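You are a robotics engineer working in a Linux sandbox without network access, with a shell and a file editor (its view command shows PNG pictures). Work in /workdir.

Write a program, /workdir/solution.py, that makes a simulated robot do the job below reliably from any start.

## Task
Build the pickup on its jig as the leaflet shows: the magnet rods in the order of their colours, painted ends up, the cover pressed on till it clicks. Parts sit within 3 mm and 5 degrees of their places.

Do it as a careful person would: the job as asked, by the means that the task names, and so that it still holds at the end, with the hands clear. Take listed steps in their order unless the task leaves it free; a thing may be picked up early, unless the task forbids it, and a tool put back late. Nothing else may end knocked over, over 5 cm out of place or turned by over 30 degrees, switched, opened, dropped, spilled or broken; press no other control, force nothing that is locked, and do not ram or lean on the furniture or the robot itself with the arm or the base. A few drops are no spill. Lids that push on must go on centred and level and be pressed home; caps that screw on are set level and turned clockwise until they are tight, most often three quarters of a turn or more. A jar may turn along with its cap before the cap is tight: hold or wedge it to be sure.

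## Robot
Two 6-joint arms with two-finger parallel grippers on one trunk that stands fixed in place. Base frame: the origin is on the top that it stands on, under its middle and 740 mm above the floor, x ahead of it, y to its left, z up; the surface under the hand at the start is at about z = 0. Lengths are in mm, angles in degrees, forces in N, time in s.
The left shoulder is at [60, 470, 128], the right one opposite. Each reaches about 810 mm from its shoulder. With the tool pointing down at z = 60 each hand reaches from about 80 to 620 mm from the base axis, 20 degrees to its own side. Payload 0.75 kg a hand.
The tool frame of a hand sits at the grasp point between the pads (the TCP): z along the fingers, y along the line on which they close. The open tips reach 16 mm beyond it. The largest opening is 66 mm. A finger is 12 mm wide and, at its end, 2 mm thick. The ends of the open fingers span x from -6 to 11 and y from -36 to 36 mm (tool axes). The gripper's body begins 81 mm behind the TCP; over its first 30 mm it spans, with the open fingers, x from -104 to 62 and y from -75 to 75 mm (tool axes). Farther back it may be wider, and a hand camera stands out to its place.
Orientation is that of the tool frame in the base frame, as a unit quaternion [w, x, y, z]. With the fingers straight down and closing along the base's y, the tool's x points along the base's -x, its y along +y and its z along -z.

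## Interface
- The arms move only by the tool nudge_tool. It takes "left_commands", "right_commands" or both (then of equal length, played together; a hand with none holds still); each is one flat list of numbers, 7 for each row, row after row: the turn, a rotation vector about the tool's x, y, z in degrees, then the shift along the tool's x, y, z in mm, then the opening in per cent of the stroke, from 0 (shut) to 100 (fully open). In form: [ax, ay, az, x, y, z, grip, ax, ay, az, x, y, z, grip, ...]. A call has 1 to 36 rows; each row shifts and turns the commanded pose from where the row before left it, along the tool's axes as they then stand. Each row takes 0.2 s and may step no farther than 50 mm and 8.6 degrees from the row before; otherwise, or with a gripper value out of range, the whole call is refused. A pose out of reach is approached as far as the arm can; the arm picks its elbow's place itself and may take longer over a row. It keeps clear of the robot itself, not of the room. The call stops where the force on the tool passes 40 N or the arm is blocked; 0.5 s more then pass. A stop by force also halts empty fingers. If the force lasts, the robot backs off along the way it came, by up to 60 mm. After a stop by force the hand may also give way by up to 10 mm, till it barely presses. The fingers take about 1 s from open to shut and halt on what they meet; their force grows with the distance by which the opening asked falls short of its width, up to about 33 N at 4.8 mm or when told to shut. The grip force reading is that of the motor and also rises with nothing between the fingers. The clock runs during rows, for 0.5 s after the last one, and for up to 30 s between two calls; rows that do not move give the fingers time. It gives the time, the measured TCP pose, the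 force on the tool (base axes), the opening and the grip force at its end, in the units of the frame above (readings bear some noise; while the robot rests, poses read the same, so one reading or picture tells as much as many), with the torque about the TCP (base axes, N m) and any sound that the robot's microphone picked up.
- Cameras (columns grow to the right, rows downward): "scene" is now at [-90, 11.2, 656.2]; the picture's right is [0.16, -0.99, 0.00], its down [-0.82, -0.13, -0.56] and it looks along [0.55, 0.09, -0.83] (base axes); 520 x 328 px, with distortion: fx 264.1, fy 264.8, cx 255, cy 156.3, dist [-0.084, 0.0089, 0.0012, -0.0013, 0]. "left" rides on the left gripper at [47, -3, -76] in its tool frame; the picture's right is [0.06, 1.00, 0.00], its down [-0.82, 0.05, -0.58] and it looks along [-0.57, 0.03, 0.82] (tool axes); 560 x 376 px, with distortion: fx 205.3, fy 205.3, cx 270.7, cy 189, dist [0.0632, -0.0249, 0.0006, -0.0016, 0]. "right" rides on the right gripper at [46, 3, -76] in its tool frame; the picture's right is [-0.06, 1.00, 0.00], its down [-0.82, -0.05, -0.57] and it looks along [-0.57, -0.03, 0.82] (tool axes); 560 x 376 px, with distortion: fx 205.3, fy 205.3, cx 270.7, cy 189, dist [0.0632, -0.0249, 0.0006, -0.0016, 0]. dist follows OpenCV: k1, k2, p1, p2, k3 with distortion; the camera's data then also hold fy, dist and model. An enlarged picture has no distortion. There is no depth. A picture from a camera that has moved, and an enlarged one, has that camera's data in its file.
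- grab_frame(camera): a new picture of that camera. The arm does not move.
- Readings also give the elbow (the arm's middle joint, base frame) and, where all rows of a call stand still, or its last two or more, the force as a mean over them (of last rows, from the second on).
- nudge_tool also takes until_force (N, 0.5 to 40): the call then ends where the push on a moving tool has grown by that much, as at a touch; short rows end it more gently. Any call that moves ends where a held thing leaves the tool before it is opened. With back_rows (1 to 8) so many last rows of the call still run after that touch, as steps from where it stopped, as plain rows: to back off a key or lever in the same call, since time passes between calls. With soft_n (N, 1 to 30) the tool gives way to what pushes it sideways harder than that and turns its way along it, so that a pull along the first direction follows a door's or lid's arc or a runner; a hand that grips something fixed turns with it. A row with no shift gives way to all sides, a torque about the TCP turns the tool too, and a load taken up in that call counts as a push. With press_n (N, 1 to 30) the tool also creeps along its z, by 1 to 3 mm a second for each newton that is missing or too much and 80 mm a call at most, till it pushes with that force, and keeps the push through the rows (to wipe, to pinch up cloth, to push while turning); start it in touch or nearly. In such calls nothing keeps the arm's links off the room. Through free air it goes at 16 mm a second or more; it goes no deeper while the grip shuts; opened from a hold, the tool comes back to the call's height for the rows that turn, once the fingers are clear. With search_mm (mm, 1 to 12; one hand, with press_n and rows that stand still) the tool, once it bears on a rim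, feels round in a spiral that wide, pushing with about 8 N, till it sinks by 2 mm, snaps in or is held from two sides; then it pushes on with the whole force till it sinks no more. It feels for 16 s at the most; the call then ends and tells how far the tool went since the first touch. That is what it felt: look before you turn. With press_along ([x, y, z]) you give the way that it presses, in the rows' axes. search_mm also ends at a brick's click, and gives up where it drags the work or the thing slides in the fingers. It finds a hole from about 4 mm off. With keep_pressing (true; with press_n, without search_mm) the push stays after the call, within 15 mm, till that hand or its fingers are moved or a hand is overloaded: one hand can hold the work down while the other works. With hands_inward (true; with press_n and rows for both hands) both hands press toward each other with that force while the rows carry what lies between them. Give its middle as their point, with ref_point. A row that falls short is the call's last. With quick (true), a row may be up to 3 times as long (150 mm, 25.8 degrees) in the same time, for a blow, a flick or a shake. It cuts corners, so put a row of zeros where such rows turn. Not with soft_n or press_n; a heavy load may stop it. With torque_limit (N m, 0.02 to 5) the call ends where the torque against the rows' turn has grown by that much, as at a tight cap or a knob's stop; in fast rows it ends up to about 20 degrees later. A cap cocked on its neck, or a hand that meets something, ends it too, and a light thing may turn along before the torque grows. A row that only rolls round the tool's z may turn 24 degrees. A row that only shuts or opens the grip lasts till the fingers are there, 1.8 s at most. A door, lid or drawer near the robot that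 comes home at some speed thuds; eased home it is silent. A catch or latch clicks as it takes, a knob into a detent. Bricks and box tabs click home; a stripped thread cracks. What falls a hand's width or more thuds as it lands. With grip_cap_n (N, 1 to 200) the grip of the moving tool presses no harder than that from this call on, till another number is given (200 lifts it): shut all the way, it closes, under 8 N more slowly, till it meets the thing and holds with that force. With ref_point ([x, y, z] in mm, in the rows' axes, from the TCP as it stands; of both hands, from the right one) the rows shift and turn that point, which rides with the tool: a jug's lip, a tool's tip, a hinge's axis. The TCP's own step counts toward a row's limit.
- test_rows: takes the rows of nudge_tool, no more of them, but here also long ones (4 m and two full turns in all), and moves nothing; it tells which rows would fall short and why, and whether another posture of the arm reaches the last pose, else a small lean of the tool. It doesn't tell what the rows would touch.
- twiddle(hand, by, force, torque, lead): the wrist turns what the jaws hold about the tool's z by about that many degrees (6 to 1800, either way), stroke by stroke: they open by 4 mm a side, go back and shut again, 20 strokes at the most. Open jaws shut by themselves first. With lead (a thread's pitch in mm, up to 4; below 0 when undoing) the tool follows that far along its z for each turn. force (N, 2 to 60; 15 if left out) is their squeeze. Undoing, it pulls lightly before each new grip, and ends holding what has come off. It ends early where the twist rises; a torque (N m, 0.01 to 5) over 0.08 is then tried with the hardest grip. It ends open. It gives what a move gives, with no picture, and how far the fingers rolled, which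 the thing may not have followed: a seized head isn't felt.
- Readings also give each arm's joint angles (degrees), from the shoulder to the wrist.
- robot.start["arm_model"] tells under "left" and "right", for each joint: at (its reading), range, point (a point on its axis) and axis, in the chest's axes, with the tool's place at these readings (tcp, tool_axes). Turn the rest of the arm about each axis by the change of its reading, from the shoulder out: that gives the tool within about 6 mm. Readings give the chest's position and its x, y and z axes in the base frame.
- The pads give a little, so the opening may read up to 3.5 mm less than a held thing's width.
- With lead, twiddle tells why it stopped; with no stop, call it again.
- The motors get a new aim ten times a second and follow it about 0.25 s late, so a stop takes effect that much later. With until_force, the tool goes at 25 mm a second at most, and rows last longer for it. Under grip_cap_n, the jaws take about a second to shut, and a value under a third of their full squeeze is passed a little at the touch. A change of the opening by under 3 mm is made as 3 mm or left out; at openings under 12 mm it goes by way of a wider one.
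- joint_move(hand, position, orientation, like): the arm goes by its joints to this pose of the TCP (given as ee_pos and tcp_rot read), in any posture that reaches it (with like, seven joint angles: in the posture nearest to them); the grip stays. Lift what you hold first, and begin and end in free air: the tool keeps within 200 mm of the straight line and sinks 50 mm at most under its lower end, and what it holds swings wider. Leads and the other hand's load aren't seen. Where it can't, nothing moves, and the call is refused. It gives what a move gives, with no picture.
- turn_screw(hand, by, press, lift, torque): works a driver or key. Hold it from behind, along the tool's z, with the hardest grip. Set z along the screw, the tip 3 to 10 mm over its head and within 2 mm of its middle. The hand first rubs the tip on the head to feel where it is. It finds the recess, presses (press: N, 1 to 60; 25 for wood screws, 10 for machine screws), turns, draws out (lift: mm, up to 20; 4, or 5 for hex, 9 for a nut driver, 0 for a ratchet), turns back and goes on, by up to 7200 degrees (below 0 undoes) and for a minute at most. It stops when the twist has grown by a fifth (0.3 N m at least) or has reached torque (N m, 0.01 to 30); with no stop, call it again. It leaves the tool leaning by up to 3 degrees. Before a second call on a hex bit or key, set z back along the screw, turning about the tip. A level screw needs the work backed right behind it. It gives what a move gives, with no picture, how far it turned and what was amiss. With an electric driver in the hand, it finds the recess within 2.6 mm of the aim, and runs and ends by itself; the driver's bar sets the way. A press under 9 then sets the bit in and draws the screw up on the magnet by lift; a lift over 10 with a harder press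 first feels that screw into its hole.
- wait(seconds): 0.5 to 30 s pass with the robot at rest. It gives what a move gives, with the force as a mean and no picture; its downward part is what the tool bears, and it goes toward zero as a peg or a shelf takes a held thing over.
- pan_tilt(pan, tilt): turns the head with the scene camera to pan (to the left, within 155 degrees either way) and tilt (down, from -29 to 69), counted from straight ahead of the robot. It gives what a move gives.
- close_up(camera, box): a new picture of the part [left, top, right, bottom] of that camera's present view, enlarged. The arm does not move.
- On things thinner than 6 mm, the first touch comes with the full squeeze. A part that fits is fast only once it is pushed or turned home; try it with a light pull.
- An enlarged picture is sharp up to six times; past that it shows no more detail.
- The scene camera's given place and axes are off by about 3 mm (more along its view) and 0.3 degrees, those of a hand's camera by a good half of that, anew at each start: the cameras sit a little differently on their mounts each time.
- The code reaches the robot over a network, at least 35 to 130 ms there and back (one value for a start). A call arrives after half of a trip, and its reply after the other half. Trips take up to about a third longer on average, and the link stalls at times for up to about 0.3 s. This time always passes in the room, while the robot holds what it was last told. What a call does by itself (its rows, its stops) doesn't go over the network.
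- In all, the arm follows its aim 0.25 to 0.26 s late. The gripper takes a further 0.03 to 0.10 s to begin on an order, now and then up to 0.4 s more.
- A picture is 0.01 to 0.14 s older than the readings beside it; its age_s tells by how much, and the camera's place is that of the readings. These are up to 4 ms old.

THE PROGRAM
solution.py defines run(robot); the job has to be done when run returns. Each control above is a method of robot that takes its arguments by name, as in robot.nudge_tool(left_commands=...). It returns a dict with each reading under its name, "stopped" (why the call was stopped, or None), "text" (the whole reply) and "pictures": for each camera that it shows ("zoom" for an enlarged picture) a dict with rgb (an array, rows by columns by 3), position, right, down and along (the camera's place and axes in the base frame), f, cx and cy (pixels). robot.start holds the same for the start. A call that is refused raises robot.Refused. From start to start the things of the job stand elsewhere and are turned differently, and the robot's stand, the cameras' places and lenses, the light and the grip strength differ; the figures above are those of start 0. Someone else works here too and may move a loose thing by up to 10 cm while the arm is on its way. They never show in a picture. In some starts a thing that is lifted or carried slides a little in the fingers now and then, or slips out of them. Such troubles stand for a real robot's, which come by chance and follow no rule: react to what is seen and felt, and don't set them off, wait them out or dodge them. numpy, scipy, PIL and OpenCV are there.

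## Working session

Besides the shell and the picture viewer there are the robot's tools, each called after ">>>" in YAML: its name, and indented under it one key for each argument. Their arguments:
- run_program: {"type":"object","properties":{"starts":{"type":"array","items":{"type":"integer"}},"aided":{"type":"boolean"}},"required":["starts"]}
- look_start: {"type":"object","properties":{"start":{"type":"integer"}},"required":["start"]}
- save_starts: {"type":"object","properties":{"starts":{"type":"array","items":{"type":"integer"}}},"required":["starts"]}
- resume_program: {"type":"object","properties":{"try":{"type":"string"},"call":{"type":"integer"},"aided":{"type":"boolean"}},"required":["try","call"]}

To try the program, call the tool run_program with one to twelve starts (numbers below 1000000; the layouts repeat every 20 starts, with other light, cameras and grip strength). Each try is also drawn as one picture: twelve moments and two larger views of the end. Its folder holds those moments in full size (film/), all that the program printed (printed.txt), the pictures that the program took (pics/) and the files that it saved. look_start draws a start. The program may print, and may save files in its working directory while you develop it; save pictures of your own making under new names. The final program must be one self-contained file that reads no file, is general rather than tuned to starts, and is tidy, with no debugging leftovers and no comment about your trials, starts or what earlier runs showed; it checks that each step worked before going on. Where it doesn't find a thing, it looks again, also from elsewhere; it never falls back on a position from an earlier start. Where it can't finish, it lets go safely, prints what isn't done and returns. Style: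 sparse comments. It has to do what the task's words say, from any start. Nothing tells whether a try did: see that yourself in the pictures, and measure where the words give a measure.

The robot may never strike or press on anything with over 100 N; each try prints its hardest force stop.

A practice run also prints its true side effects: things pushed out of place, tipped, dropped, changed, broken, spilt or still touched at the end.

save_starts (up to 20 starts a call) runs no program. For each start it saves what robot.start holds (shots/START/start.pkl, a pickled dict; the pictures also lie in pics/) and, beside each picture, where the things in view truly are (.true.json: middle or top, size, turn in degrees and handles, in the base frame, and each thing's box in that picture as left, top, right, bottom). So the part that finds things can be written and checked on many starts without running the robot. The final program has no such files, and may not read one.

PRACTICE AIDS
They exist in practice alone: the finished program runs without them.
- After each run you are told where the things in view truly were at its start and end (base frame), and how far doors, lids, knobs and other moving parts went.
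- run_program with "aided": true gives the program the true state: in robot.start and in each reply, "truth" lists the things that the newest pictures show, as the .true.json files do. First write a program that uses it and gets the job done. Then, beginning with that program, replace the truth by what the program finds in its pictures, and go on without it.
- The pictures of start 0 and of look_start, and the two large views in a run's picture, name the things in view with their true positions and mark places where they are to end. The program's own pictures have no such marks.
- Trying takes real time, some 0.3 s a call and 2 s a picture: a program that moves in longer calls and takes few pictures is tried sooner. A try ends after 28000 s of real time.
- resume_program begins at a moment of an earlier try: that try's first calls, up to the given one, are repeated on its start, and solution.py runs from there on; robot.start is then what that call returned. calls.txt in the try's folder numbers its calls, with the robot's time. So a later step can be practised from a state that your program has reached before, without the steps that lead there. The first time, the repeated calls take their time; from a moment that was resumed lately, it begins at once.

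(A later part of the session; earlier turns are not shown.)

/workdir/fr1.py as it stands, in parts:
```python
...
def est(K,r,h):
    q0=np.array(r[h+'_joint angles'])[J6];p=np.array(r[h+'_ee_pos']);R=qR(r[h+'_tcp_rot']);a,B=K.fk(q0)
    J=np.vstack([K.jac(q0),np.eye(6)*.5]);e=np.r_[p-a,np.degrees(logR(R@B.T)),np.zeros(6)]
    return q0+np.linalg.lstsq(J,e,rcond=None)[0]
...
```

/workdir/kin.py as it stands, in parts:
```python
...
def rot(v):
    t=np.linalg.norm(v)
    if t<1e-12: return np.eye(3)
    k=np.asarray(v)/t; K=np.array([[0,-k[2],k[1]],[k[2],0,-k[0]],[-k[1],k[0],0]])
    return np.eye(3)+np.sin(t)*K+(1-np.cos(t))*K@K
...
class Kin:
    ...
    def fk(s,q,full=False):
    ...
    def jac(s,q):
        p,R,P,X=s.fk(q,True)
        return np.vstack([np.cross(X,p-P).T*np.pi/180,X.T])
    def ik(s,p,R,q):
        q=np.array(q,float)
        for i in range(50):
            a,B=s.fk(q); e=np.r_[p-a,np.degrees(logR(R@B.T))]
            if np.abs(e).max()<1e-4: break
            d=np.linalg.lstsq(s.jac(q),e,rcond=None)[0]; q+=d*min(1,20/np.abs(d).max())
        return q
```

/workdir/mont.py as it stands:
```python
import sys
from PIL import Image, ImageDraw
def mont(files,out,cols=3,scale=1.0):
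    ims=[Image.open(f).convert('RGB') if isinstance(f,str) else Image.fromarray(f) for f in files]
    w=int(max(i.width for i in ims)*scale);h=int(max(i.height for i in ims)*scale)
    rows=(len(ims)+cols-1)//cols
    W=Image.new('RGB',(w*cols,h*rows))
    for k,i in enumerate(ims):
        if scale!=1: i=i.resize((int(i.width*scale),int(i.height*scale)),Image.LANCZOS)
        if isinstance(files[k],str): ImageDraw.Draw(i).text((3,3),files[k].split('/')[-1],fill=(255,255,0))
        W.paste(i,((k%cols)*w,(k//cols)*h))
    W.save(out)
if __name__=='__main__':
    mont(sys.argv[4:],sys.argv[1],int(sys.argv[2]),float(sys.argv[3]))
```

```bash
cd /workdir && cat vis0.py && cat vis1.py && cat fitparts.py && nproc && free -g
```

```text
import numpy as np, cv2, pickle
from scipy.ndimage import map_coordinates
from scipy.optimize import least_squares
from kin import rot, logR
np.set_printoptions(precision=2,suppress=True,linewidth=200)
def T(R=np.eye(3),p=(0,0,0)):
    M=np.eye(4);M[:3,:3]=R;M[:3,3]=p;return M
def inv(M): return T(M[:3,:3].T,-M[:3,:3].T@M[:3,3])
def rz(d): return rot([0,0,np.radians(d)])
def app(M,P): return np.asarray(P)@M[:3,:3].T+M[:3,3]
def twist(x): return T(rot(np.radians(x[3:6])),x[:3])
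class View:
    def __init__(s,p):
        s.rgb=p['rgb'];s.f=p['f'];s.c=np.array([p['cx'],p['cy']])
        if p.get('dist') is not None:
            K=np.array([[p['f'],0,p['cx']],[0,p['fy'],p['cy']],[0,0,1]]);K2=K.copy();K2[1,1]=p['f']
            s.rgb=cv2.undistort(s.rgb,K,np.array(p['dist']),None,K2)
        U,_,V=np.linalg.svd(np.array([p['right'],p['down'],p['along']]).T)
        s.cam=T(U@V,p['position'])
        s.img=cv2.GaussianBlur(s.rgb.astype(np.float32),(0,0),0.7)
    def px(s,Q): return Q[...,:2]/Q[...,2:]*s.f+s.c
    def sample(s,uv):
        uv=uv.astype(np.float32)
        return cv2.remap(s.img,uv[...,0],uv[...,1],cv2.INTER_CUBIC,borderMode=cv2.BORDER_REPLICATE)
def rrect(L,W,r,n=(24,6,4),c=(0,0),corners=True):
    P=[];N=[]
    for sg in (1,-1):
        for t in (np.arange(n[0])+.5)/n[0]*2-1: P.append([t*(L/2-r-.5),sg*W/2]);N.append([0,sg])
        for t in (np.arange(n[1])+.5)/n[1]*2-1: P.append([sg*L/2,t*max(W/2-r-.5,.3)]);N.append([sg,0])
    if corners:
        for a in (np.arange(4*n[2])+.5)/(4*n[2])*2*np.pi:
            d=np.array([np.cos(a),np.sin(a)]);P.append(np.sign(d)*[L/2-r,W/2-r]+r*d);N.append(d)
    return np.array(P)+c,np.array(N,float)
def circ(x,y,r,n=16):
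    a=(np.arange(n)+.5)/n*2*np.pi;N=np.c_[np.cos(a),np.sin(a)];return N*r+[x,y],N
def edge(PN,prof,mode=1,pol=0):
    P,N=PN;prof=(list(prof)+[prof[-1]]*4)[:4]
    Q=np.stack([np.c_[P+N*o,np.full(len(P),z)] for o,z in prof],1)
    return dict(P=Q,N=np.c_[N,np.zeros(len(N))],mode=np.full(len(P),mode),pol=np.full(len(P),pol))
def join(*E): return {k:np.concatenate([e[k] for e in E]) for k in E[0]}
def layout(v,M,E):
    Q=app(M,E['P']);uv=v.px(Q)
    t=np.cross([0,0,1],E['N'])@M[:3,:3].T
    d=v.px(Q[:,0]+.1*t)-uv[:,0];n=np.c_[d[:,1],-d[:,0]];n/=np.linalg.norm(n,axis=1)[:,None]
    o=v.px(Q[:,0]+.1*E['N']@M[:3,:3].T)-uv[:,0];n*=np.sign((n*o).sum(1))[:,None]
    k=np.argmax((uv*n[:,None]).sum(2)*E['mode'][:,None],1);i=np.arange(len(k))
    return k,uv[i,k],n
def measure(v,uv,n,pol,rng,mask=None):
    s=np.arange(-rng-1,rng+1.01,.5)
    I=v.sample(uv[:,None]+s[None,:,None]*n[:,None]);g=I[:,2:]-I[:,:-2];s=s[1:-1]
    m=np.linalg.norm(g,axis=2);m=np.where((pol[:,None]*g.sum(2)<0),0,m)
    w=m*np.exp(-.5*(s/rng)**2);k=np.clip(np.argmax(w,1),1,len(s)-2);i=np.arange(len(k))
    a,b,c=m[i,k-1],m[i,k],m[i,k+1];ok=(b>=a)&(b>=c)&(b>3)
    d=s[k]+.25*(a-c)/np.minimum(a-2*b+c,-1e-6)
    H,W=v.img.shape[:2];ok&=(uv[:,0]>3)&(uv[:,1]>3)&(uv[:,0]<W-4)&(uv[:,1]<H-4)
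    if mask is not None: ok&=mask[np.clip(uv[:,1].astype(int),0,H-1),np.clip(uv[:,0].astype(int),0,W-1)]==0
    return np.where(ok,d,0),ok
def draw(v,uv,ok=None,k=1):
    im=cv2.resize(v.rgb,None,fx=k,fy=k,interpolation=cv2.INTER_CUBIC)
    for i,p in enumerate(uv):
        if np.abs(p).max()<3000: cv2.circle(im,tuple(int(round(x*16)) for x in ((p+.5)*k-.5)),16,(0,255,0) if ok is None or ok[i] else (255,0,255),-1,cv2.LINE_AA,4)
    return im
def pnp(v,pts,uv,M0):
    f=lambda x:(v.px(app(M0@twist(x),np.array(pts,float)))-uv).ravel()
    r=least_squares(lambda x:np.r_[f(x),x*.05],np.zeros(6));return M0@twist(r.x)
def bundle(model,par,free,groups,ranges=(10,6,4,3,2,2),vis=None):
    par=dict(par)
    for rng in ranges:
        obs=[];E=model(par)
        for gi,(M,vs) in enumerate(groups):
            for v in vs:
                k,uv,n=layout(v,M,E);d,ok=measure(v,uv,n,E['pol'],rng)
                if vis: ok&=vis(par,M,E['P'][np.arange(len(k)),k])
                obs.append((gi,v,k,uv+d[:,None]*n,n,ok))
        def res(x):
            p=dict(par);p.update(zip(free,x[:len(free)]));E=model(p);out=[]
            for gi,v,k,t,n,ok in obs:
                M=groups[gi][0]@twist(x[len(free)+6*gi:][:6])
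                out.append(((v.px(app(M,E['P'][np.arange(len(k)),k]))-t)*n).sum(1)[ok])
            return np.r_[np.concatenate(out),.05*(x-x0)]
        x0=np.r_[[par[k] for k in free],np.zeros(6*len(groups))]
        r=least_squares(res,x0,loss='cauchy',f_scale=max(.3,rng/5));x=r.x
        par.update(zip(free,x));groups=[(M@twist(x[len(free)+6*gi:][:6]),vs) for gi,(M,vs) in enumerate(groups)]
    print('median',np.median(np.abs(r.fun)),{k:round(float(par[k]),2) for k in free})
    E=model(par);ims=[]
    for gi,v,k,t,n,ok in obs:
        _,uv,n=layout(v,groups[gi][0],E);ims.append(draw(v,uv,ok&(np.abs(((uv-t)*n).sum(1))<1)))
    return par,groups,ims
def views(path,tag):
    return [View(p) for r in pickle.load(open(path,'rb')) if r['tag']==tag for c,p in r['pictures'].items() if c=='zoom']
from vis0 import *
def jig_model():
    E=[edge(rrect(124,80,3,(24,16,2),corners=False),[(-1.5,-12),(-.44,-12.44),(0,-13.5),(0,-25)]),
       edge(rrect(60,6,0,(20,5,1),c=(0,-33),corners=False),[(0,-11.9)]),
       edge(rrect(93.6,18,1,(24,8,1),corners=False),[(-.15,-.15)])]
    for s in (1,-1): E.append(edge(circ(s*39,0,1.5,10),[(0,1.),(0,5.8),(-1,8.3)]))
    return join(*E)
def orient(v,step):
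    im=cv2.GaussianBlur(v.img,(0,0),step*.5)[::step,::step]
    gx=cv2.Sobel(im,cv2.CV_32F,1,0,scale=.125);gy=cv2.Sobel(im,cv2.CV_32F,0,1,scale=.125)
    e=(gx*gx+gy*gy).sum(2)+25
    return [cv2.GaussianBlur(x.sum(2)/e,(0,0),.8) for x in (gx*gx-gy*gy,2*gx*gy)]
def coarse(v,E,poses,rad,step=3):
    a,b=orient(v,step);r=int(rad/step);H,W=a.shape
    a=np.pad(a,2*r+1);b=np.pad(b,2*r+1);best=(-1,None)
    for M in poses:
        k,uv,n=layout(v,M,E);ij=np.round(uv/step).astype(int);S=np.zeros((2*r+1,2*r+1),np.float32)
        for (i,j),c,s in zip(ij,n[:,0]**2-n[:,1]**2,2*n[:,0]*n[:,1]):
            if -r<=i<W+r and -r<=j<H+r: S+=c*a[j+r+1:j+3*r+2,i+r+1:i+3*r+2]+s*b[j+r+1:j+3*r+2,i+r+1:i+3*r+2]
        j,i=np.unravel_index(S.argmax(),S.shape)
        if S[j,i]/len(uv)>best[0]:
            N=M.copy();N[:2,3]+=np.array([i-r,j-r])*step*M[2,3]/v.f;best=(S[j,i]/len(uv),N)
    return best
def refine(vs,E,M,sig=(10,10,10,10,10,10),ranges=(8,6,4,3,2,2),masks=None):
    M0=M.copy();i=np.arange(len(E['N']))
    for rng in ranges:
        obs=[]
        for vi,v in enumerate(vs):
            k,uv,n=layout(v,M,E);d,ok=measure(v,uv,n,E['pol'],rng,masks[vi] if masks else None)
            obs.append((v,E['P'][i,k][ok],(uv+d[:,None]*n)[ok],n[ok]))
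        for it in range(4):
            Js=[];rs=[]
            for v,P,t,n in obs:
                Q=app(M,P);rs.append(((t-v.px(Q))*n).sum(1))
                g=np.c_[n,-(n*Q[:,:2]).sum(1)/Q[:,2]]*(v.f/Q[:,2:])@M[:3,:3]
                Js.append(np.c_[g,np.cross(P,g)*np.pi/180])
            J=np.vstack(Js);r=np.concatenate(rs);w=1/(1+(r/max(.4,rng/4))**2)**2
            D=inv(M)@M0;e=np.r_[D[:3,3],np.degrees(logR(D[:3,:3]))];Pi=1/np.array(sig,float)**2
            H=J.T@(J*w[:,None])+np.diag(Pi)
            M=M@twist(np.linalg.solve(H,J.T@(w*r)+Pi*e))
    return M,(np.abs(r)<1).sum(),np.linalg.inv(H)
from vis0 import *
from mont import mont
LOG='runs/007_start0/log.pkl'
def rough(G,pts,par,fr,W):
    M0=[inv(g[0].cam)@W for g in G];n=len(fr)
    def res(x):
        p=dict(par);p.update(zip(fr,x));return np.r_[np.concatenate([G[g][i].px(app(M0[g]@twist(x[n+6*g:][:6]),np.array(P,float)))-uv for g,i,P,uv in pts(p)]),x[n:]*.1]
    r=least_squares(res,np.r_[[par[k] for k in fr],np.zeros(6*len(G))]);print(r.x,np.abs(r.fun).max());par.update(zip(fr,r.x))
    return [(M0[g]@twist(r.x[n+6*g:][:6]),G[g]) for g in range(len(G))]
def report(groups,W):
    for M,vs in groups:
        Wm=vs[0].cam@M;print(Wm[:3,3],np.degrees(logR(Wm[:3,:3]@W[:3,:3].T)))
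allims=[]
# plate: z=0 bottom
def plate(p):
    return join(edge(rrect(p['L'],p['W'],p['r']),[(-.3,2),(0,1.7),(0,.3),(-.3,0)]),*[edge(circ(s*39,0,p['hr']),[(.2,2),(0,1.8),(0,.2),(.2,0)],-1) for s in (1,-1)])
par=dict(L=88,W=20,r=5,hr=2.2);G=[views(LOG,'plate')];W=T(rz(-90),[230,210,18])
g=rough(G,lambda p:[(0,1,[-39,0,2],(321,176)),(0,2,[39,0,2],(286,192)),(0,1,[-39,-10,2],(196,168)),(0,1,[-39,10,2],(447,185)),(0,2,[39,-10,2],(202,186)),(0,2,[39,10,2],(371,199))],par,[],W)
par,g,ims=bundle(plate,par,list(par),g,(6,4,3,2,2));report(g,W);allims+=ims[1:]
# bobbin: z=0 bottom
def bob(p):
    a=np.radians(np.linspace(-30,30,24));N=np.c_[np.sin(a),-np.cos(a)]
    E=[edge(rrect(88,p['W'],p['r']),[(0,p['t']),(0,0)]),edge(rrect(p['tl'],p['tw'],p['tr']),[(0,p['H'])]),edge((N*p['R']+[0,p['R']-p['ty']],N),[(0,p['t']),(0,0)])]
    E+=[edge(circ(s*39,0,p['er']),[(0,p['t']),(0,0)],-1) for s in (1,-1)]
    E+=[edge(circ((k-2.5)*p['pitch'],0,p['hr']),[(0,p['H']),(0,p['H']-p['tt'])],-1,1) for k in range(6)]
    E+=[edge(circ(s*p['ex'],-p['ey'],p['dr']),[(0,p['t']+.3)],1,-1) for s in (1,-1)]
    return join(*E)
par=dict(W=20,r=4,t=2,tl=66,tw=15,tr=6,H=15,R=35,ty=20,er=2,pitch=10.4,hr=2.8,tt=1.5,ex=6,ey=14.5,dr=1.9)
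G=[views(LOG,'bobbin'),views(LOG,'bobbin2')];W=T(rz(111),[309,248,9])
def pts(p):
    h=lambda k:[(k-2.5)*p['pitch'],0,p['H']]
    return [(0,0,h(5),(270,58)),(0,0,h(4),(267,112)),(0,0,h(3),(263,160)),(0,0,h(2),(260,203)),(0,0,h(1),(258,242)),(0,0,h(0),(255,278)),(0,0,[p['ex'],-p['ey'],2.3],(331,146)),(0,0,[-p['ex'],-p['ey'],2.3],(324,192)),(0,1,[39,0,2],(256,50)),
    (1,0,h(0),(156,154)),(1,0,h(2),(246,162)),(1,0,h(5),(380,174)),(1,0,[-p['ex'],-p['ey'],2.3],(241,207)),(1,0,[p['ex'],-p['ey'],2.3],(286,211)),(1,0,[39,0,2],(422,162)),(1,0,[-39,0,2],(114,135)),(1,0,[0,-p['ty'],2],(262,226)),(1,0,[0,10,2],(275,105))]
g=rough(G,pts,par,['pitch','ex','ey','ty'],W)
def vis(p,M,P):
    c=inv(M)[:3,3];ok=np.ones(len(P),bool)
    for z in np.linspace(2.5,p['H'],6):
        Q=P+(c-P)*((z-P[:,2])/(c[2]-P[:,2]))[:,None]
        ok&=(P[:,2]>5)|(np.abs(Q[:,0])>33.5)|(np.abs(Q[:,1])>8.2)
    return ok&~((P[:,2]<5)&(np.abs(P[:,1]+10)<.7)&(np.abs(P[:,0])<25))
par,g,ims=bundle(bob,par,list(par),g,(8,6,4,3,2,2),vis);report(g,W);allims+=[ims[k] for k in (0,1,3,4)]
def cov(p):
    return join(edge(rrect(p['L'],p['W'],p['r']),[(-.3,14),(0,13.7),(0,14-p['H'])]),*[edge(circ((k-2.5)*par['pitch'],0,p['hr']),[(0,13.9),(0,14-p['tt'])],-1,1) for k in range(6)])
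pc=dict(L=71,W=19,r=7,H=14,hr=3.1,tt=1);G=[views(LOG,'cover')];W=T(rz(135),[413,196,9])
h=lambda k:[(k-2.5)*par['pitch'],0,14]
g=rough(G,lambda p:[(0,0,h(5),(290,62)),(0,0,h(3),(279,162)),(0,0,h(0),(266,279)),(0,1,[26,9.5,14],(172,165)),(0,1,[26,-9.5,14],(394,178)),(0,2,[-26,9.5,14],(181,184)),(0,2,[-26,-9.5,14],(352,197))],pc,[],W)
pc,g,ims=bundle(cov,pc,list(pc),g,(8,6,4,3,2,2));report(g,W);allims+=ims
mont(allims,'pics/m.png',3)
2
               total        used        free      shared  buff/cache   available
Mem:               3           0           3           0           0           3
Swap:              0           0           0
```

View /workdir/start0/pics/000_scene.png

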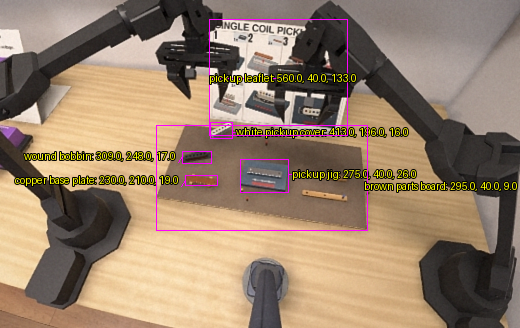

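```bash
cd /workdir && cat fr1.py && cat cal2.py && cat mont.py && cat solution.py | tail -50 && ls runs runs/007_start0 runs/007_start0/pics | head -120
```

```text
import pickle,numpy as np,cv2
from kin import *
from lib0 import qR
np.set_printoptions(precision=2,suppress=True,linewidth=200)
def est(K,r,h):
    q0=np.array(r[h+'_joint angles'])[J6];p=np.array(r[h+'_ee_pos']);R=qR(r[h+'_tcp_rot']);a,B=K.fk(q0)
    J=np.vstack([K.jac(q0),np.eye(6)*.5]);e=np.r_[p-a,np.degrees(logR(R@B.T)),np.zeros(6)]
    return q0+np.linalg.lstsq(J,e,rcond=None)[0]
def plot(xs,ys,title,W=380,H=300):
    im=np.full((H,W,3),255,np.uint8);x=np.array(xs);y=np.array(ys);x0,x1=x.min(),x.max();y0,y1=y.min(),y.max()
    P=np.c_[15+(x-x0)/(x1-x0+1e-9)*(W-30),H-15-(y-y0)/(y1-y0+1e-9)*(H-40)].astype(np.int32)
    cv2.polylines(im,[P],False,(200,0,0),1,cv2.LINE_AA)
    for p in P: cv2.circle(im,tuple(map(int,p)),2,(0,0,200),-1)
    cv2.putText(im,'%s x %.2f..%.2f y %.2f..%.2f'%(title,x0,x1,y0,y1),(3,14),0,.42,(0,0,0));return im
if __name__=='__main__':
  rows=[]
  for run in ('010_start0','010_start12','010_start11'):
    L=pickle.load(open(f'runs/{run}/log.pkl','rb'));K=Kin(L[0],'right');ims=[]
    for j in (0,1,2,4):
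        R=[r for r in L if r['tag']=='r%d'%j];c=np.array([r['qc'][j] for r in R]);m=np.array([est(K,r,'right')[j] for r in R])
        ims.append(plot(c-c[-1],m-c[-1],'j%d'%j))
    rows.append(np.hstack(ims))
    for t in ('pre','dA','dB','dC','dD'):
        R=[r for r in L if r['tag']==t];e=np.array([est(K,r,'right')-r['qc'] for r in R]);p=np.array([r['right_ee_pos'] for r in R])
        print(run,t,e.mean(0),e.std(0),p.std(0),np.array([r['right_contact_force'] for r in R]).mean(0))
  cv2.imwrite('pics/m.png',np.vstack(rows))
from vis1 import *
from kin import *
from lib0 import qR
out=pickle.load(open('cal1.pkl','rb'))
for run,(S,D) in list(out.items())[:1]:
  for h in ('left','right'):
    K=Kin(S,h);DD=[d for d in D if d['h']==h]
    Ms=[inv(T(qR(d['state'][h+'_tcp_rot']),d['state'][h+'_ee_pos']))@d['cam'] for d in DD]
    mount=T(Rot.from_matrix([m[:3,:3] for m in Ms]).mean().as_matrix(),np.mean([m[:3,3] for m in Ms],0))
    print(run,h,mount[:3,3])
    for d in DD:
        q=np.array(d['state'][h+'_joint angles'])[J6]
        a=d['cam']@inv(mount);b=d['true']@inv(mount)
        qr=K.ik(a[:3,3],a[:3,:3],q);qt=K.ik(b[:3,3],b[:3,:3],q);qc=K.ik(d['cp'],d['cR'],q)
        if h=='left' or d['tag']=='big': print(d['tag'],'true-read',qt-qr,b[:3,3]-a[:3,3],'cmd-read',qc-qr)
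import sys
from PIL import Image, ImageDraw
def mont(files,out,cols=3,scale=1.0):
    ims=[Image.open(f).convert('RGB') if isinstance(f,str) else Image.fromarray(f) for f in files]
    w=int(max(i.width for i in ims)*scale);h=int(max(i.height for i in ims)*scale)
    rows=(len(ims)+cols-1)//cols
    W=Image.new('RGB',(w*cols,h*rows))
    for k,i in enumerate(ims):
        if scale!=1: i=i.resize((int(i.width*scale),int(i.height*scale)),Image.LANCZOS)
        if isinstance(files[k],str): ImageDraw.Draw(i).text((3,3),files[k].split('/')[-1],fill=(255,255,0))
        W.paste(i,((k%cols)*w,(k//cols)*h))
    W.save(out)
if __name__=='__main__':
    mont(sys.argv[4:],sys.argv[1],int(sys.argv[2]),float(sys.argv[3]))
            Rj=rot(s.ax[j]*np.radians(q[j]-s.at[j]))
            t=t+R@(s.pt[j]-Rj@s.pt[j]);R=R@Rj
        p=R@s.p+t
        if full: return p,R@s.R,np.array(P),np.array(X)
        return p,R@s.R
    def jac(s,q):
        p,R,P,X=s.fk(q,True)
        return np.vstack([np.cross(X,p-P).T*np.pi/180,X.T])
    def ik(s,p,R,q):
        q=np.array(q,float)
        for i in range(50):
            a,B=s.fk(q); e=np.r_[p-a,np.degrees(logR(R@B.T))]
            if np.abs(e).max()<1e-4: break
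            d=np.linalg.lstsq(s.jac(q),e,rcond=None)[0]; q+=d*min(1,20/np.abs(d).max())
        return q
def run(robot):
    try: run_(robot)
    finally: dump()
def run_(robot):
    S=robot.start
    jig=np.array([t for t in S['truth']['things'] if 'jig' in t['name']][0]['centre']) if isinstance(S['truth'],dict) else np.array([t for t in S['truth'] if 'jig' in t['name']][0]['centre'])
    jig[2]=35
    A={h:Arm(robot,h) for h in ('left','right')}
    keep('start',S)
    h,o,sg='right','left',-1
    a=A[h];K=Kin(S,h)
    A[o].go([260,-sg*240,240],down(180-sg*45))
    a.go(jig+[0,0,120],down(sg*90))
    a.go(jig+[0,0,70],hold=2)
    q0=K.ik(a.cp,a.cR,a.q[J6])
    def play(qs,tag):
        rows=[]
        for q in qs:
            p,R=K.fk(q)
            rows+=[*np.degrees(logR(a.cR.T@R)),*(a.cR.T@(p-a.cp)),100]
            a.cp,a.cR=p,R
        r=robot.nudge_tool(**{h+'_commands':[float(x) for x in rows]});a.read(r)
        keep(tag,r,qc=np.array(qs[-1]),hand=h)
    d=np.array([.35,.85,-.8,.4,.45,.45])
    def dither():
        play([q0]+[q0+(-1)**k*d*(2-1.5*k/29) for k in range(30)]+[q0,q0],'d')
    def raw(row,tag,n=1):
        r=robot.nudge_tool(**{h+'_commands':([float(x) for x in row]+[100])*n+[0,0,0,0,0,0,100]*2});keep(tag,r,row=row)
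    dither()
    for k in range(15): raw(np.zeros(6),'zero')
    for ax,st in ((3,.1),(4,.1),(5,.15),(0,.03),(1,.03)):
        dither()
        for sg in (1,-1):
            for k in range(20):
                v=np.zeros(6);v[ax]=sg*st;raw(v,'a%d'%ax)
runs:
002_start1
003_start0
004_start0
004_start1
004_start2
004_start3
004_start4
004_start5
004_start6
004_start7
004_start8
004_start9
005_start10
005_start11
005_start12
005_start13
005_start14
005_start15
005_start16
005_start17
005_start18
005_start19
005_start20
005_start27
006_start0
007_start0
008_start0
008_start11
009_start0
009_start12
010_start0
010_start10
010_start11
010_start12
011_start12

runs/007_start0:
calls.txt
film
film.png
log.pkl
pics
printed.txt
solution.py

runs/007_start0/pics:
000_left.json
000_left.png
000_right.json
000_right.png
000_scene.json
000_scene.png
005_left.json
005_left.png
006_zoom.json
006_zoom.png
007_zoom.json
007_zoom.png
008_zoom.json
008_zoom.png
013_left.json
013_left.png
014_zoom.json
014_zoom.png
015_zoom.json
015_zoom.png
016_zoom.json
016_zoom.png
021_left.json
021_left.png
022_zoom.json
022_zoom.png
023_zoom.json
023_zoom.png
024_zoom.json
024_zoom.png
029_left.json
029_left.png
030_zoom.json
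030_zoom.png
031_zoom.json
031_zoom.png
032_zoom.json
032_zoom.png
037_left.json
037_left.png
038_zoom.json
038_zoom.png
039_zoom.json
039_zoom.png
040_zoom.json
040_zoom.png
045_left.json
045_left.png
046_zoom.json
046_zoom.png
047_zoom.json
047_zoom.png
048_zoom.json
048_zoom.png
053_left.json
053_left.png
054_zoom.json
054_zoom.png
055_zoom.json
055_zoom.png
056_zoom.json
056_zoom.png
```

```bash
cd /workdir && python3 mont.py pics/m.png 3 1 runs/007_start0/pics/005_left.png runs/007_start0/pics/006_zoom.png runs/007_start0/pics/029_left.png runs/007_start0/pics/030_zoom.png runs/007_start0/pics/046_zoom.png runs/007_start0/pics/054_zoom.png runs/007_start0/pics/053_left.png runs/006_start0/pics/073*.png runs/006_start0/pics/074*.png
```

```text
(no output)
```

View /workdir/pics/m.png

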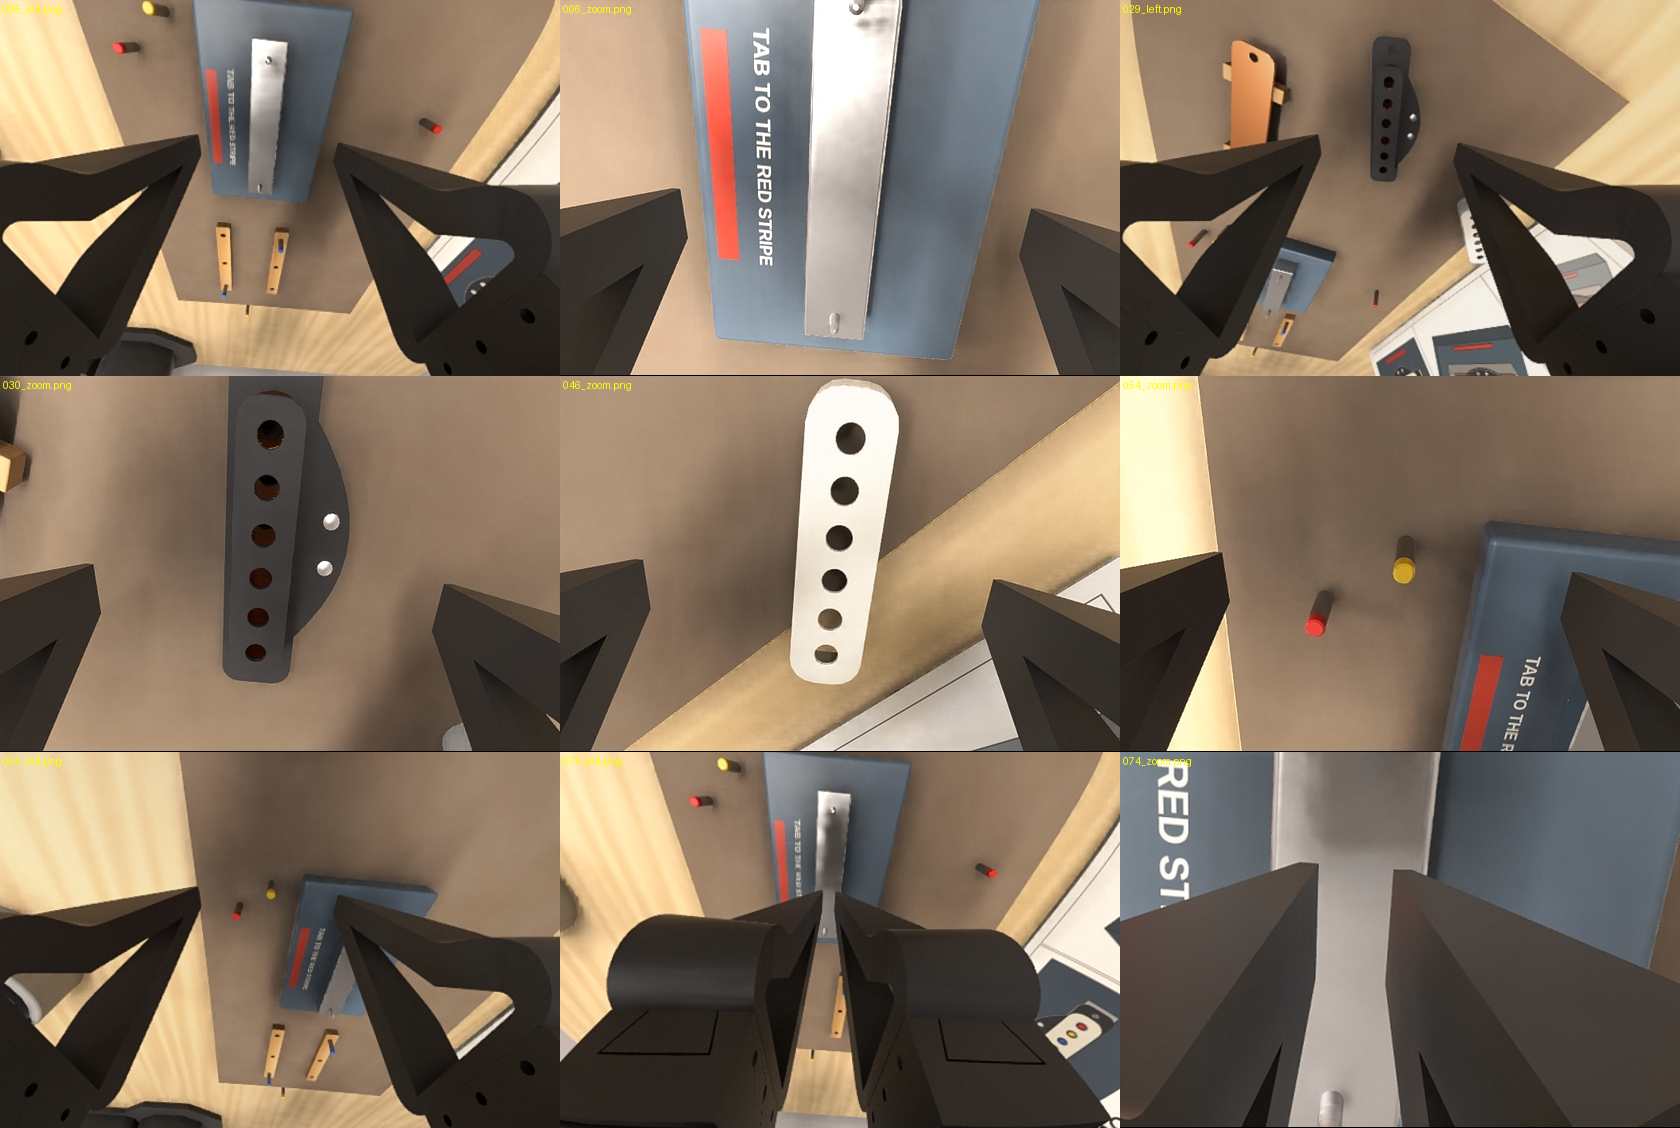

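```bash
cd /workdir && cat > fr2.py <<'E'
from fr1 import *
L=pickle.load(open('runs/011_start12/log.pkl','rb'));K=Kin(L[0],'right')
print(L[5].keys()); print(L[5]['text'])
from scipy.spatial.transform import Rotation as Rot
cp=cR=None
for i,r in enumerate(L):
    if r['tag']=='d': cp,cR=K.fk(r['qc']);qc=r['qc']
    elif 'row' in r:
        v=r['row'];cp=cp+cR@v[3:];cR=cR@rot(np.radians(v[:3]));qc=K.ik(cp,cR,qc)
    else: continue
    q=est(K,r,'right');J=K.jac(q)
    F=np.array(r.get('right_mean force',r['right_contact_force']));Tq=np.array(r['right_wrist_torque'])
    tau=(J[:3].T*180/np.pi/1000)@F+J[3:].T@Tq
    if r['tag']=='d': q0=q;qc0=qc
    if i<75: print(r['tag'],'c',qc-qc0,'q',q-q0,'tau',tau)
E
python3 fr2.py
```

```text
dict_keys(['stopped', 'text', 'time_s', 'left_ee_pos', 'left_tcp_rot', 'left_contact_force', 'left_mean force', 'left_wrist_torque', 'left_finger_gap', 'left_grip_force', 'left_joint angles', 'left_elbow', 'right_ee_pos', 'right_tcp_rot', 'right_contact_force', 'right_mean force', 'right_wrist_torque', 'right_finger_gap', 'right_grip_force', 'right_joint angles', 'right_elbow', "right joints allow a turn about the tool's z of", 'chest position', 'chest axes', 'head pan, tilt', 'truth', 'pictures', 'tag', 'row'])
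time_s: 15.9
left_ee_pos: [258.1, 240.2, 238.9]
left_tcp_rot: [-0.003, -0.378, 0.926, -0.002]
left_contact_force: [2.8, -3.7, 2.3]
left_mean force: [3.07, -4.76, 2.22]
left_wrist_torque: [0.1, 0.01, -0.1]
left_finger_gap: 66.0
left_grip_force: 0.1
left_joint angles: [49.0, -10.7, 0.0, 99.8, 0.4, 90.7, 93.3]
left_elbow: [62.0, 468.0, 434.0]
right_ee_pos: [177.0, -11.0, 98.5]
right_tcp_rot: [-0.003, -0.707, 0.708, -0.01]
right_contact_force: [1.4, 3.1, -1.6]
right_mean force: [0.53, 3.44, -1.65]
right_wrist_torque: [0.07, -0.09, 0.02]
right_finger_gap: 66.0
right_grip_force: 0.0
right_joint angles: [76.0, 26.3, 0.0, 77.7, -0.9, 77.0, -13.7]
right_elbow: [104.9, -289.0, 370.9]
right joints allow a turn about the tool's z of: [180.0, -160.0]
chest position: [0.0, 0.0, 127.8]
chest axes: [[1.0, 0.0, 0.0], [0.0, 1.0, 0.0], [0.0, 0.0, 1.0]]
head pan, tilt: [-10.7, 65.9]
d c [0. 0. 0. 0. 0. 0.] q [0. 0. 0. 0. 0. 0.] tau [-0.08  0.02 -0.97 -0.12 -0.81  0.  ]
zero c [0. 0. 0. 0. 0. 0.] q [ 0.   -0.01 -0.01 -0.    0.01 -0.  ] tau [ 0.18  0.59 -0.56 -0.01 -0.79 -0.02]
zero c [0. 0. 0. 0. 0. 0.] q [ 0.   -0.02 -0.02 -0.    0.03 -0.  ] tau [-0.03  0.52 -0.53 -0.09 -0.7   0.  ]
zero c [0. 0. 0. 0. 0. 0.] q [ 0.   -0.04 -0.02 -0.    0.03 -0.  ] tau [ 0.19  0.46 -0.55 -0.02 -0.73 -0.03]
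zero c [0. 0. 0. 0. 0. 0.] q [ 0.02 -0.03 -0.06 -0.05  0.08  0.09] tau [-0.04  0.31 -0.62 -0.13 -0.68 -0.04]
zero c [0. 0. 0. 0. 0. 0.] q [-0.02  0.01 -0.13 -0.05  0.09  0.06] tau [ 0.01  0.44 -0.49 -0.09 -0.62 -0.01]
zero c [0. 0. 0. 0. 0. 0.] q [-0.02 -0.   -0.13 -0.05  0.1   0.06] tau [-0.07  0.36 -0.58 -0.1  -0.66  0.04]
zero c [0. 0. 0. 0. 0. 0.] q [-0.02 -0.01 -0.14 -0.05  0.11  0.06] tau [ 0.01  0.36 -0.51 -0.05 -0.62 -0.01]
zero c [0. 0. 0. 0. 0. 0.] q [-0.02 -0.01 -0.14 -0.05  0.11  0.06] tau [ 0.07  0.49 -0.41 -0.03 -0.59 -0.01]
zero c [0. 0. 0. 0. 0. 0.] q [-0.05 -0.04 -0.11  0.02  0.08  0.02] tau [-0.09  0.39 -0.51 -0.08 -0.64  0.05]
zero c [0. 0. 0. 0. 0. 0.] q [-0.05 -0.05 -0.12  0.02  0.09  0.02] tau [-0.    0.29 -0.48 -0.07 -0.56  0.01]
zero c [0. 0. 0. 0. 0. 0.] q [-0.05 -0.05 -0.13  0.02  0.1   0.02] tau [-0.07  0.31 -0.41 -0.04 -0.5   0.02]
zero c [0. 0. 0. 0. 0. 0.] q [-0.05 -0.07 -0.08  0.02  0.09  0.02] tau [-0.01  0.38 -0.47 -0.07 -0.56  0.01]
zero c [0. 0. 0. 0. 0. 0.] q [-0.05 -0.08 -0.07  0.02  0.08  0.02] tau [-0.01  0.19 -0.48 -0.07 -0.51  0.01]
zero c [0. 0. 0. 0. 0. 0.] q [-0.05 -0.09 -0.07  0.02  0.09  0.02] tau [ 0.13  0.36 -0.42  0.04 -0.52 -0.01]
zero c [0. 0. 0. 0. 0. 0.] q [-0.05 -0.09 -0.08  0.02  0.1   0.02] tau [-0.04  0.26 -0.34 -0.07 -0.41 -0.01]
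d c [0. 0. 0. 0. 0. 0.] q [0. 0. 0. 0. 0. 0.] tau [ 0.16  1.5   0.98 -0.03 -0.04 -0.02]
a3 c [-0.   -0.02  0.03 -0.   -0.01 -0.  ] q [-0.01 -0.06  0.05  0.03 -0.09 -0.01] tau [ 0.04  1.2   0.84 -0.08  0.02 -0.03]
a3 c [-0.01 -0.04  0.06 -0.   -0.02 -0.01] q [-0.02 -0.06  0.01  0.03 -0.07 -0.02] tau [ 0.12  0.8   0.55 -0.03 -0.02 -0.02]
a3 c [-0.01 -0.06  0.09 -0.   -0.04 -0.01] q [-0.01 -0.05 -0.02  0.03 -0.06 -0.02] tau [ 0.09  0.02 -1.83 -0.02 -1.39 -0.04]
a3 c [-0.01 -0.08  0.13 -0.   -0.05 -0.01] q [-0.02 -0.07  0.02  0.03 -0.08 -0.02] tau [ 0.08  0.1  -1.66 -0.06 -1.29 -0.01]
a3 c [-0.01 -0.1   0.16 -0.   -0.06 -0.01] q [ 0.   -0.08  0.06 -0.01 -0.17  0.01] tau [ 0.01  0.05 -1.63 -0.09 -1.22  0.01]
a3 c [-0.02 -0.12  0.19 -0.   -0.07 -0.02] q [ 0.01 -0.09  0.06 -0.01 -0.16  0.01] tau [ 0.09  0.02 -1.62 -0.06 -1.2  -0.02]
a3 c [-0.02 -0.13  0.22 -0.   -0.08 -0.02] q [ 0.01 -0.1   0.08 -0.01 -0.16  0.01] tau [-0.03  0.24 -1.36 -0.02 -1.1   0.01]
a3 c [-0.02 -0.15  0.25 -0.   -0.1  -0.02] q [ 0.01 -0.11  0.08 -0.01 -0.15  0.01] tau [ 0.23  0.2  -1.35  0.02 -1.07 -0.01]
a3 c [-0.03 -0.17  0.28 -0.   -0.11 -0.03] q [ 0.01 -0.12  0.07 -0.01 -0.14  0.01] tau [-0.17  0.12 -1.29 -0.15 -1.01 -0.  ]
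a3 c [-0.03 -0.19  0.31 -0.   -0.12 -0.03] q [ 0.01 -0.12  0.06 -0.01 -0.13  0.01] tau [ 0.25  0.26 -1.19 -0.   -1.03 -0.05]
a3 c [-0.03 -0.21  0.34 -0.   -0.13 -0.03] q [ 0.01 -0.14  0.09 -0.01 -0.19  0.01] tau [ 0.03  0.14 -1.34 -0.03 -1.02  0.01]
a3 c [-0.04 -0.23  0.37 -0.   -0.14 -0.04] q [ 0.01 -0.15  0.08 -0.01 -0.18  0.01] tau [-0.   -0.03 -1.43 -0.08 -1.01  0.02]
a3 c [-0.04 -0.25  0.41 -0.   -0.16 -0.04] q [-0.02 -0.18  0.14  0.06 -0.22 -0.02] tau [ 0.09  0.05 -1.41 -0.04 -1.05 -0.04]
a3 c [-0.04 -0.27  0.44 -0.   -0.17 -0.04] q [-0.02 -0.18  0.14  0.06 -0.22 -0.02] tau [ 0.   -0.   -1.35 -0.01 -0.98  0.04]
a3 c [-0.04 -0.29  0.47 -0.   -0.18 -0.04] q [-0.03 -0.19  0.09  0.06 -0.19 -0.03] tau [-0.08  0.12 -1.15 -0.1  -0.89 -0.02]
a3 c [-0.05 -0.31  0.5  -0.   -0.19 -0.05] q [-0.   -0.2   0.19  0.01 -0.38 -0.  ] tau [ 0.03 -0.96 -3.44 -0.05 -2.17 -0.01]
a3 c [-0.05 -0.33  0.53 -0.   -0.2  -0.05] q [-0.01 -0.21  0.22  0.01 -0.39 -0.01] tau [ 0.04 -0.65 -3.09 -0.05 -2.02  0.01]
a3 c [-0.05 -0.35  0.56 -0.   -0.21 -0.05] q [-0.02 -0.24  0.27  0.03 -0.42 -0.02] tau [ 0.01 -0.23 -2.28 -0.07 -1.71 -0.01]
a3 c [-0.06 -0.36  0.59 -0.   -0.23 -0.06] q [-0.02 -0.26  0.28  0.03 -0.41 -0.02] tau [ 0.2  -0.25 -2.16 -0.   -1.56 -0.01]
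a3 c [-0.06 -0.38  0.62 -0.   -0.24 -0.06] q [-0.01 -0.28  0.31  0.03 -0.41 -0.01] tau [ 0.02 -0.3  -2.28  0.   -1.63 -0.01]
a3 c [-0.06 -0.36  0.59 -0.   -0.23 -0.06] q [-0.03 -0.25  0.27  0.08 -0.34 -0.04] tau [ 0.16 -0.3  -2.35  0.02 -1.69  0.02]
a3 c [-0.05 -0.35  0.56 -0.   -0.21 -0.05] q [-0.03 -0.27  0.3   0.08 -0.34 -0.04] tau [ 0.09 -0.19 -2.19 -0.02 -1.6  -0.01]
a3 c [-0.05 -0.33  0.53 -0.   -0.2  -0.05] q [ 0.   -0.32  0.37  0.   -0.25  0.  ] tau [-0.04  0.41 -0.63 -0.06 -0.78  0.  ]
a3 c [-0.05 -0.31  0.5  -0.   -0.19 -0.05] q [ 0.   -0.32  0.35  0.   -0.22  0.  ] tau [ 0.    0.76  0.13 -0.06 -0.32 -0.02]
a3 c [-0.04 -0.29  0.47 -0.   -0.18 -0.04] q [ 0.   -0.35  0.37  0.   -0.25  0.  ] tau [ 0.14 -0.   -1.58  0.03 -1.17 -0.  ]
a3 c [-0.04 -0.27  0.44 -0.   -0.17 -0.04] q [ 0.   -0.36  0.39  0.   -0.27  0.  ] tau [ 0.12 -0.06 -1.61 -0.01 -1.17 -0.  ]
a3 c [-0.04 -0.25  0.41 -0.   -0.16 -0.04] q [-0.02 -0.39  0.42  0.08 -0.3  -0.03] tau [-0.04 -0.06 -1.43 -0.05 -1.04  0.02]
a3 c [-0.04 -0.23  0.37 -0.   -0.14 -0.04] q [-0.02 -0.4   0.44  0.08 -0.3  -0.03] tau [-0.04 -0.   -1.43 -0.04 -1.03 -0.02]
a3 c [-0.03 -0.21  0.34 -0.   -0.13 -0.03] q [-0.02 -0.41  0.43  0.08 -0.29 -0.03] tau [ 0.01  0.04 -1.41 -0.04 -1.06 -0.02]
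a3 c [-0.03 -0.19  0.31 -0.   -0.12 -0.03] q [-0.02 -0.41  0.43  0.08 -0.29 -0.03] tau [-0.04 -0.1  -1.35 -0.05 -0.95 -0.  ]
a3 c [-0.03 -0.17  0.28 -0.   -0.11 -0.03] q [-0.02 -0.42  0.43  0.08 -0.28 -0.03] tau [ 0.13  0.22 -1.14 -0.01 -0.95 -0.02]
a3 c [-0.02 -0.15  0.25 -0.   -0.1  -0.02] q [-0.02 -0.42  0.43  0.08 -0.28 -0.03] tau [ 0.02  0.39  0.3  -0.01  0.1  -0.02]
a3 c [-0.02 -0.13  0.22 -0.   -0.08 -0.02] q [-0.01 -0.41  0.41  0.08 -0.28 -0.02] tau [-0.06  0.32  0.34 -0.01  0.16 -0.02]
a3 c [-0.02 -0.12  0.19 -0.   -0.07 -0.02] q [-0.01 -0.42  0.4   0.08 -0.27 -0.02] tau [ 0.04  0.3   0.2  -0.03  0.1  -0.01]
a3 c [-0.01 -0.1   0.16 -0.   -0.06 -0.01] q [-0.   -0.41  0.38  0.08 -0.27 -0.02] tau [-0.04  0.42  0.2  -0.06 -0.02 -0.01]
a3 c [-0.01 -0.08  0.13 -0.   -0.05 -0.01] q [-0.   -0.41  0.38  0.08 -0.26 -0.02] tau [0.12 0.64 0.84 0.04 0.31 0.  ]
a3 c [-0.01 -0.06  0.09 -0.   -0.04 -0.01] q [ 0.01 -0.45  0.41  0.04 -0.33 -0.  ] tau [0.22 0.6  0.76 0.08 0.29 0.02]
a3 c [-0.01 -0.04  0.06 -0.   -0.02 -0.01] q [ 0.01 -0.44  0.38  0.04 -0.3  -0.  ] tau [ 0.    0.72  1.21 -0.04  0.54 -0.04]
a3 c [-0.   -0.02  0.03 -0.   -0.01 -0.  ] q [ 0.01 -0.44  0.36  0.04 -0.29  0.  ] tau [0.04 0.85 1.15 0.05 0.44 0.02]
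a3 c [ 0. -0.  0.  0. -0.  0.] q [-0.01 -0.48  0.38  0.03 -0.27 -0.01] tau [-0.    0.82  1.35 -0.05  0.59 -0.02]
d c [0. 0. 0. 0. 0. 0.] q [0. 0. 0. 0. 0. 0.] tau [-0.12 -0.17 -0.97 -0.14 -0.6  -0.03]
a4 c [ 0.01 -0.    0.01  0.   -0.    0.01] q [0. 0. 0. 0. 0. 0.] tau [ 0.05 -0.24 -1.22 -0.04 -0.76 -0.03]
a4 c [ 0.02 -0.01  0.02  0.   -0.01  0.02] q [-0.04  0.01 -0.02  0.12  0.03 -0.05] tau [ 0.07 -0.2  -1.12 -0.08 -0.71 -0.03]
a4 c [ 0.04 -0.01  0.02  0.   -0.01  0.04] q [-0.04  0.   -0.02  0.12  0.04 -0.05] tau [ 0.01 -0.09 -0.96 -0.09 -0.64 -0.02]
a4 c [ 0.05 -0.02  0.03  0.   -0.01  0.05] q [-0.04 -0.01 -0.    0.12  0.04 -0.05] tau [ 0.16  0.09 -0.76 -0.03 -0.59 -0.03]
a4 c [ 0.06 -0.02  0.04  0.   -0.01  0.06] q [-0.04 -0.01 -0.    0.12  0.04 -0.05] tau [ 0.17  0.08 -0.8  -0.01 -0.59 -0.  ]
a4 c [ 0.07 -0.03  0.05  0.   -0.02  0.07] q [-0.04 -0.03  0.01  0.12  0.03 -0.05] tau [ 0.17 -0.14 -0.88 -0.   -0.56 -0.04]
a4 c [ 0.08 -0.03  0.05  0.   -0.02  0.08] q [-0.04 -0.04  0.03  0.12  0.   -0.05] tau [ 0.12  0.06 -0.75 -0.04 -0.59 -0.03]
a4 c [ 0.09 -0.04  0.06  0.   -0.02  0.09] q [-0.04 -0.04  0.03  0.12  0.   -0.05] tau [-0.16 -0.03 -0.71 -0.15 -0.5  -0.03]
a4 c [ 0.11 -0.04  0.07  0.   -0.03  0.11] q [-0.03 -0.06  0.04  0.12 -0.   -0.05] tau [ 0.06  0.09 -0.64 -0.09 -0.54 -0.03]
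a4 c [ 0.12 -0.05  0.08  0.   -0.03  0.12] q [-0.03 -0.06  0.04  0.12 -0.   -0.05] tau [-0.11  0.05 -0.66 -0.14 -0.47 -0.02]
a4 c [ 0.13 -0.05  0.09  0.   -0.03  0.13] q [-0.03 -0.06  0.04  0.12 -0.   -0.05] tau [-0.15  0.26 -0.46 -0.12 -0.47 -0.02]
a4 c [ 0.14 -0.06  0.09  0.   -0.04  0.14] q [-0.02 -0.07  0.04  0.12  0.01 -0.04] tau [-0.04  0.03 -0.58 -0.15 -0.45 -0.06]
a4 c [ 0.15 -0.06  0.1   0.   -0.04  0.15] q [-0.02 -0.07  0.04  0.12  0.01 -0.04] tau [-0.09  0.08 -0.53 -0.11 -0.43 -0.05]
```

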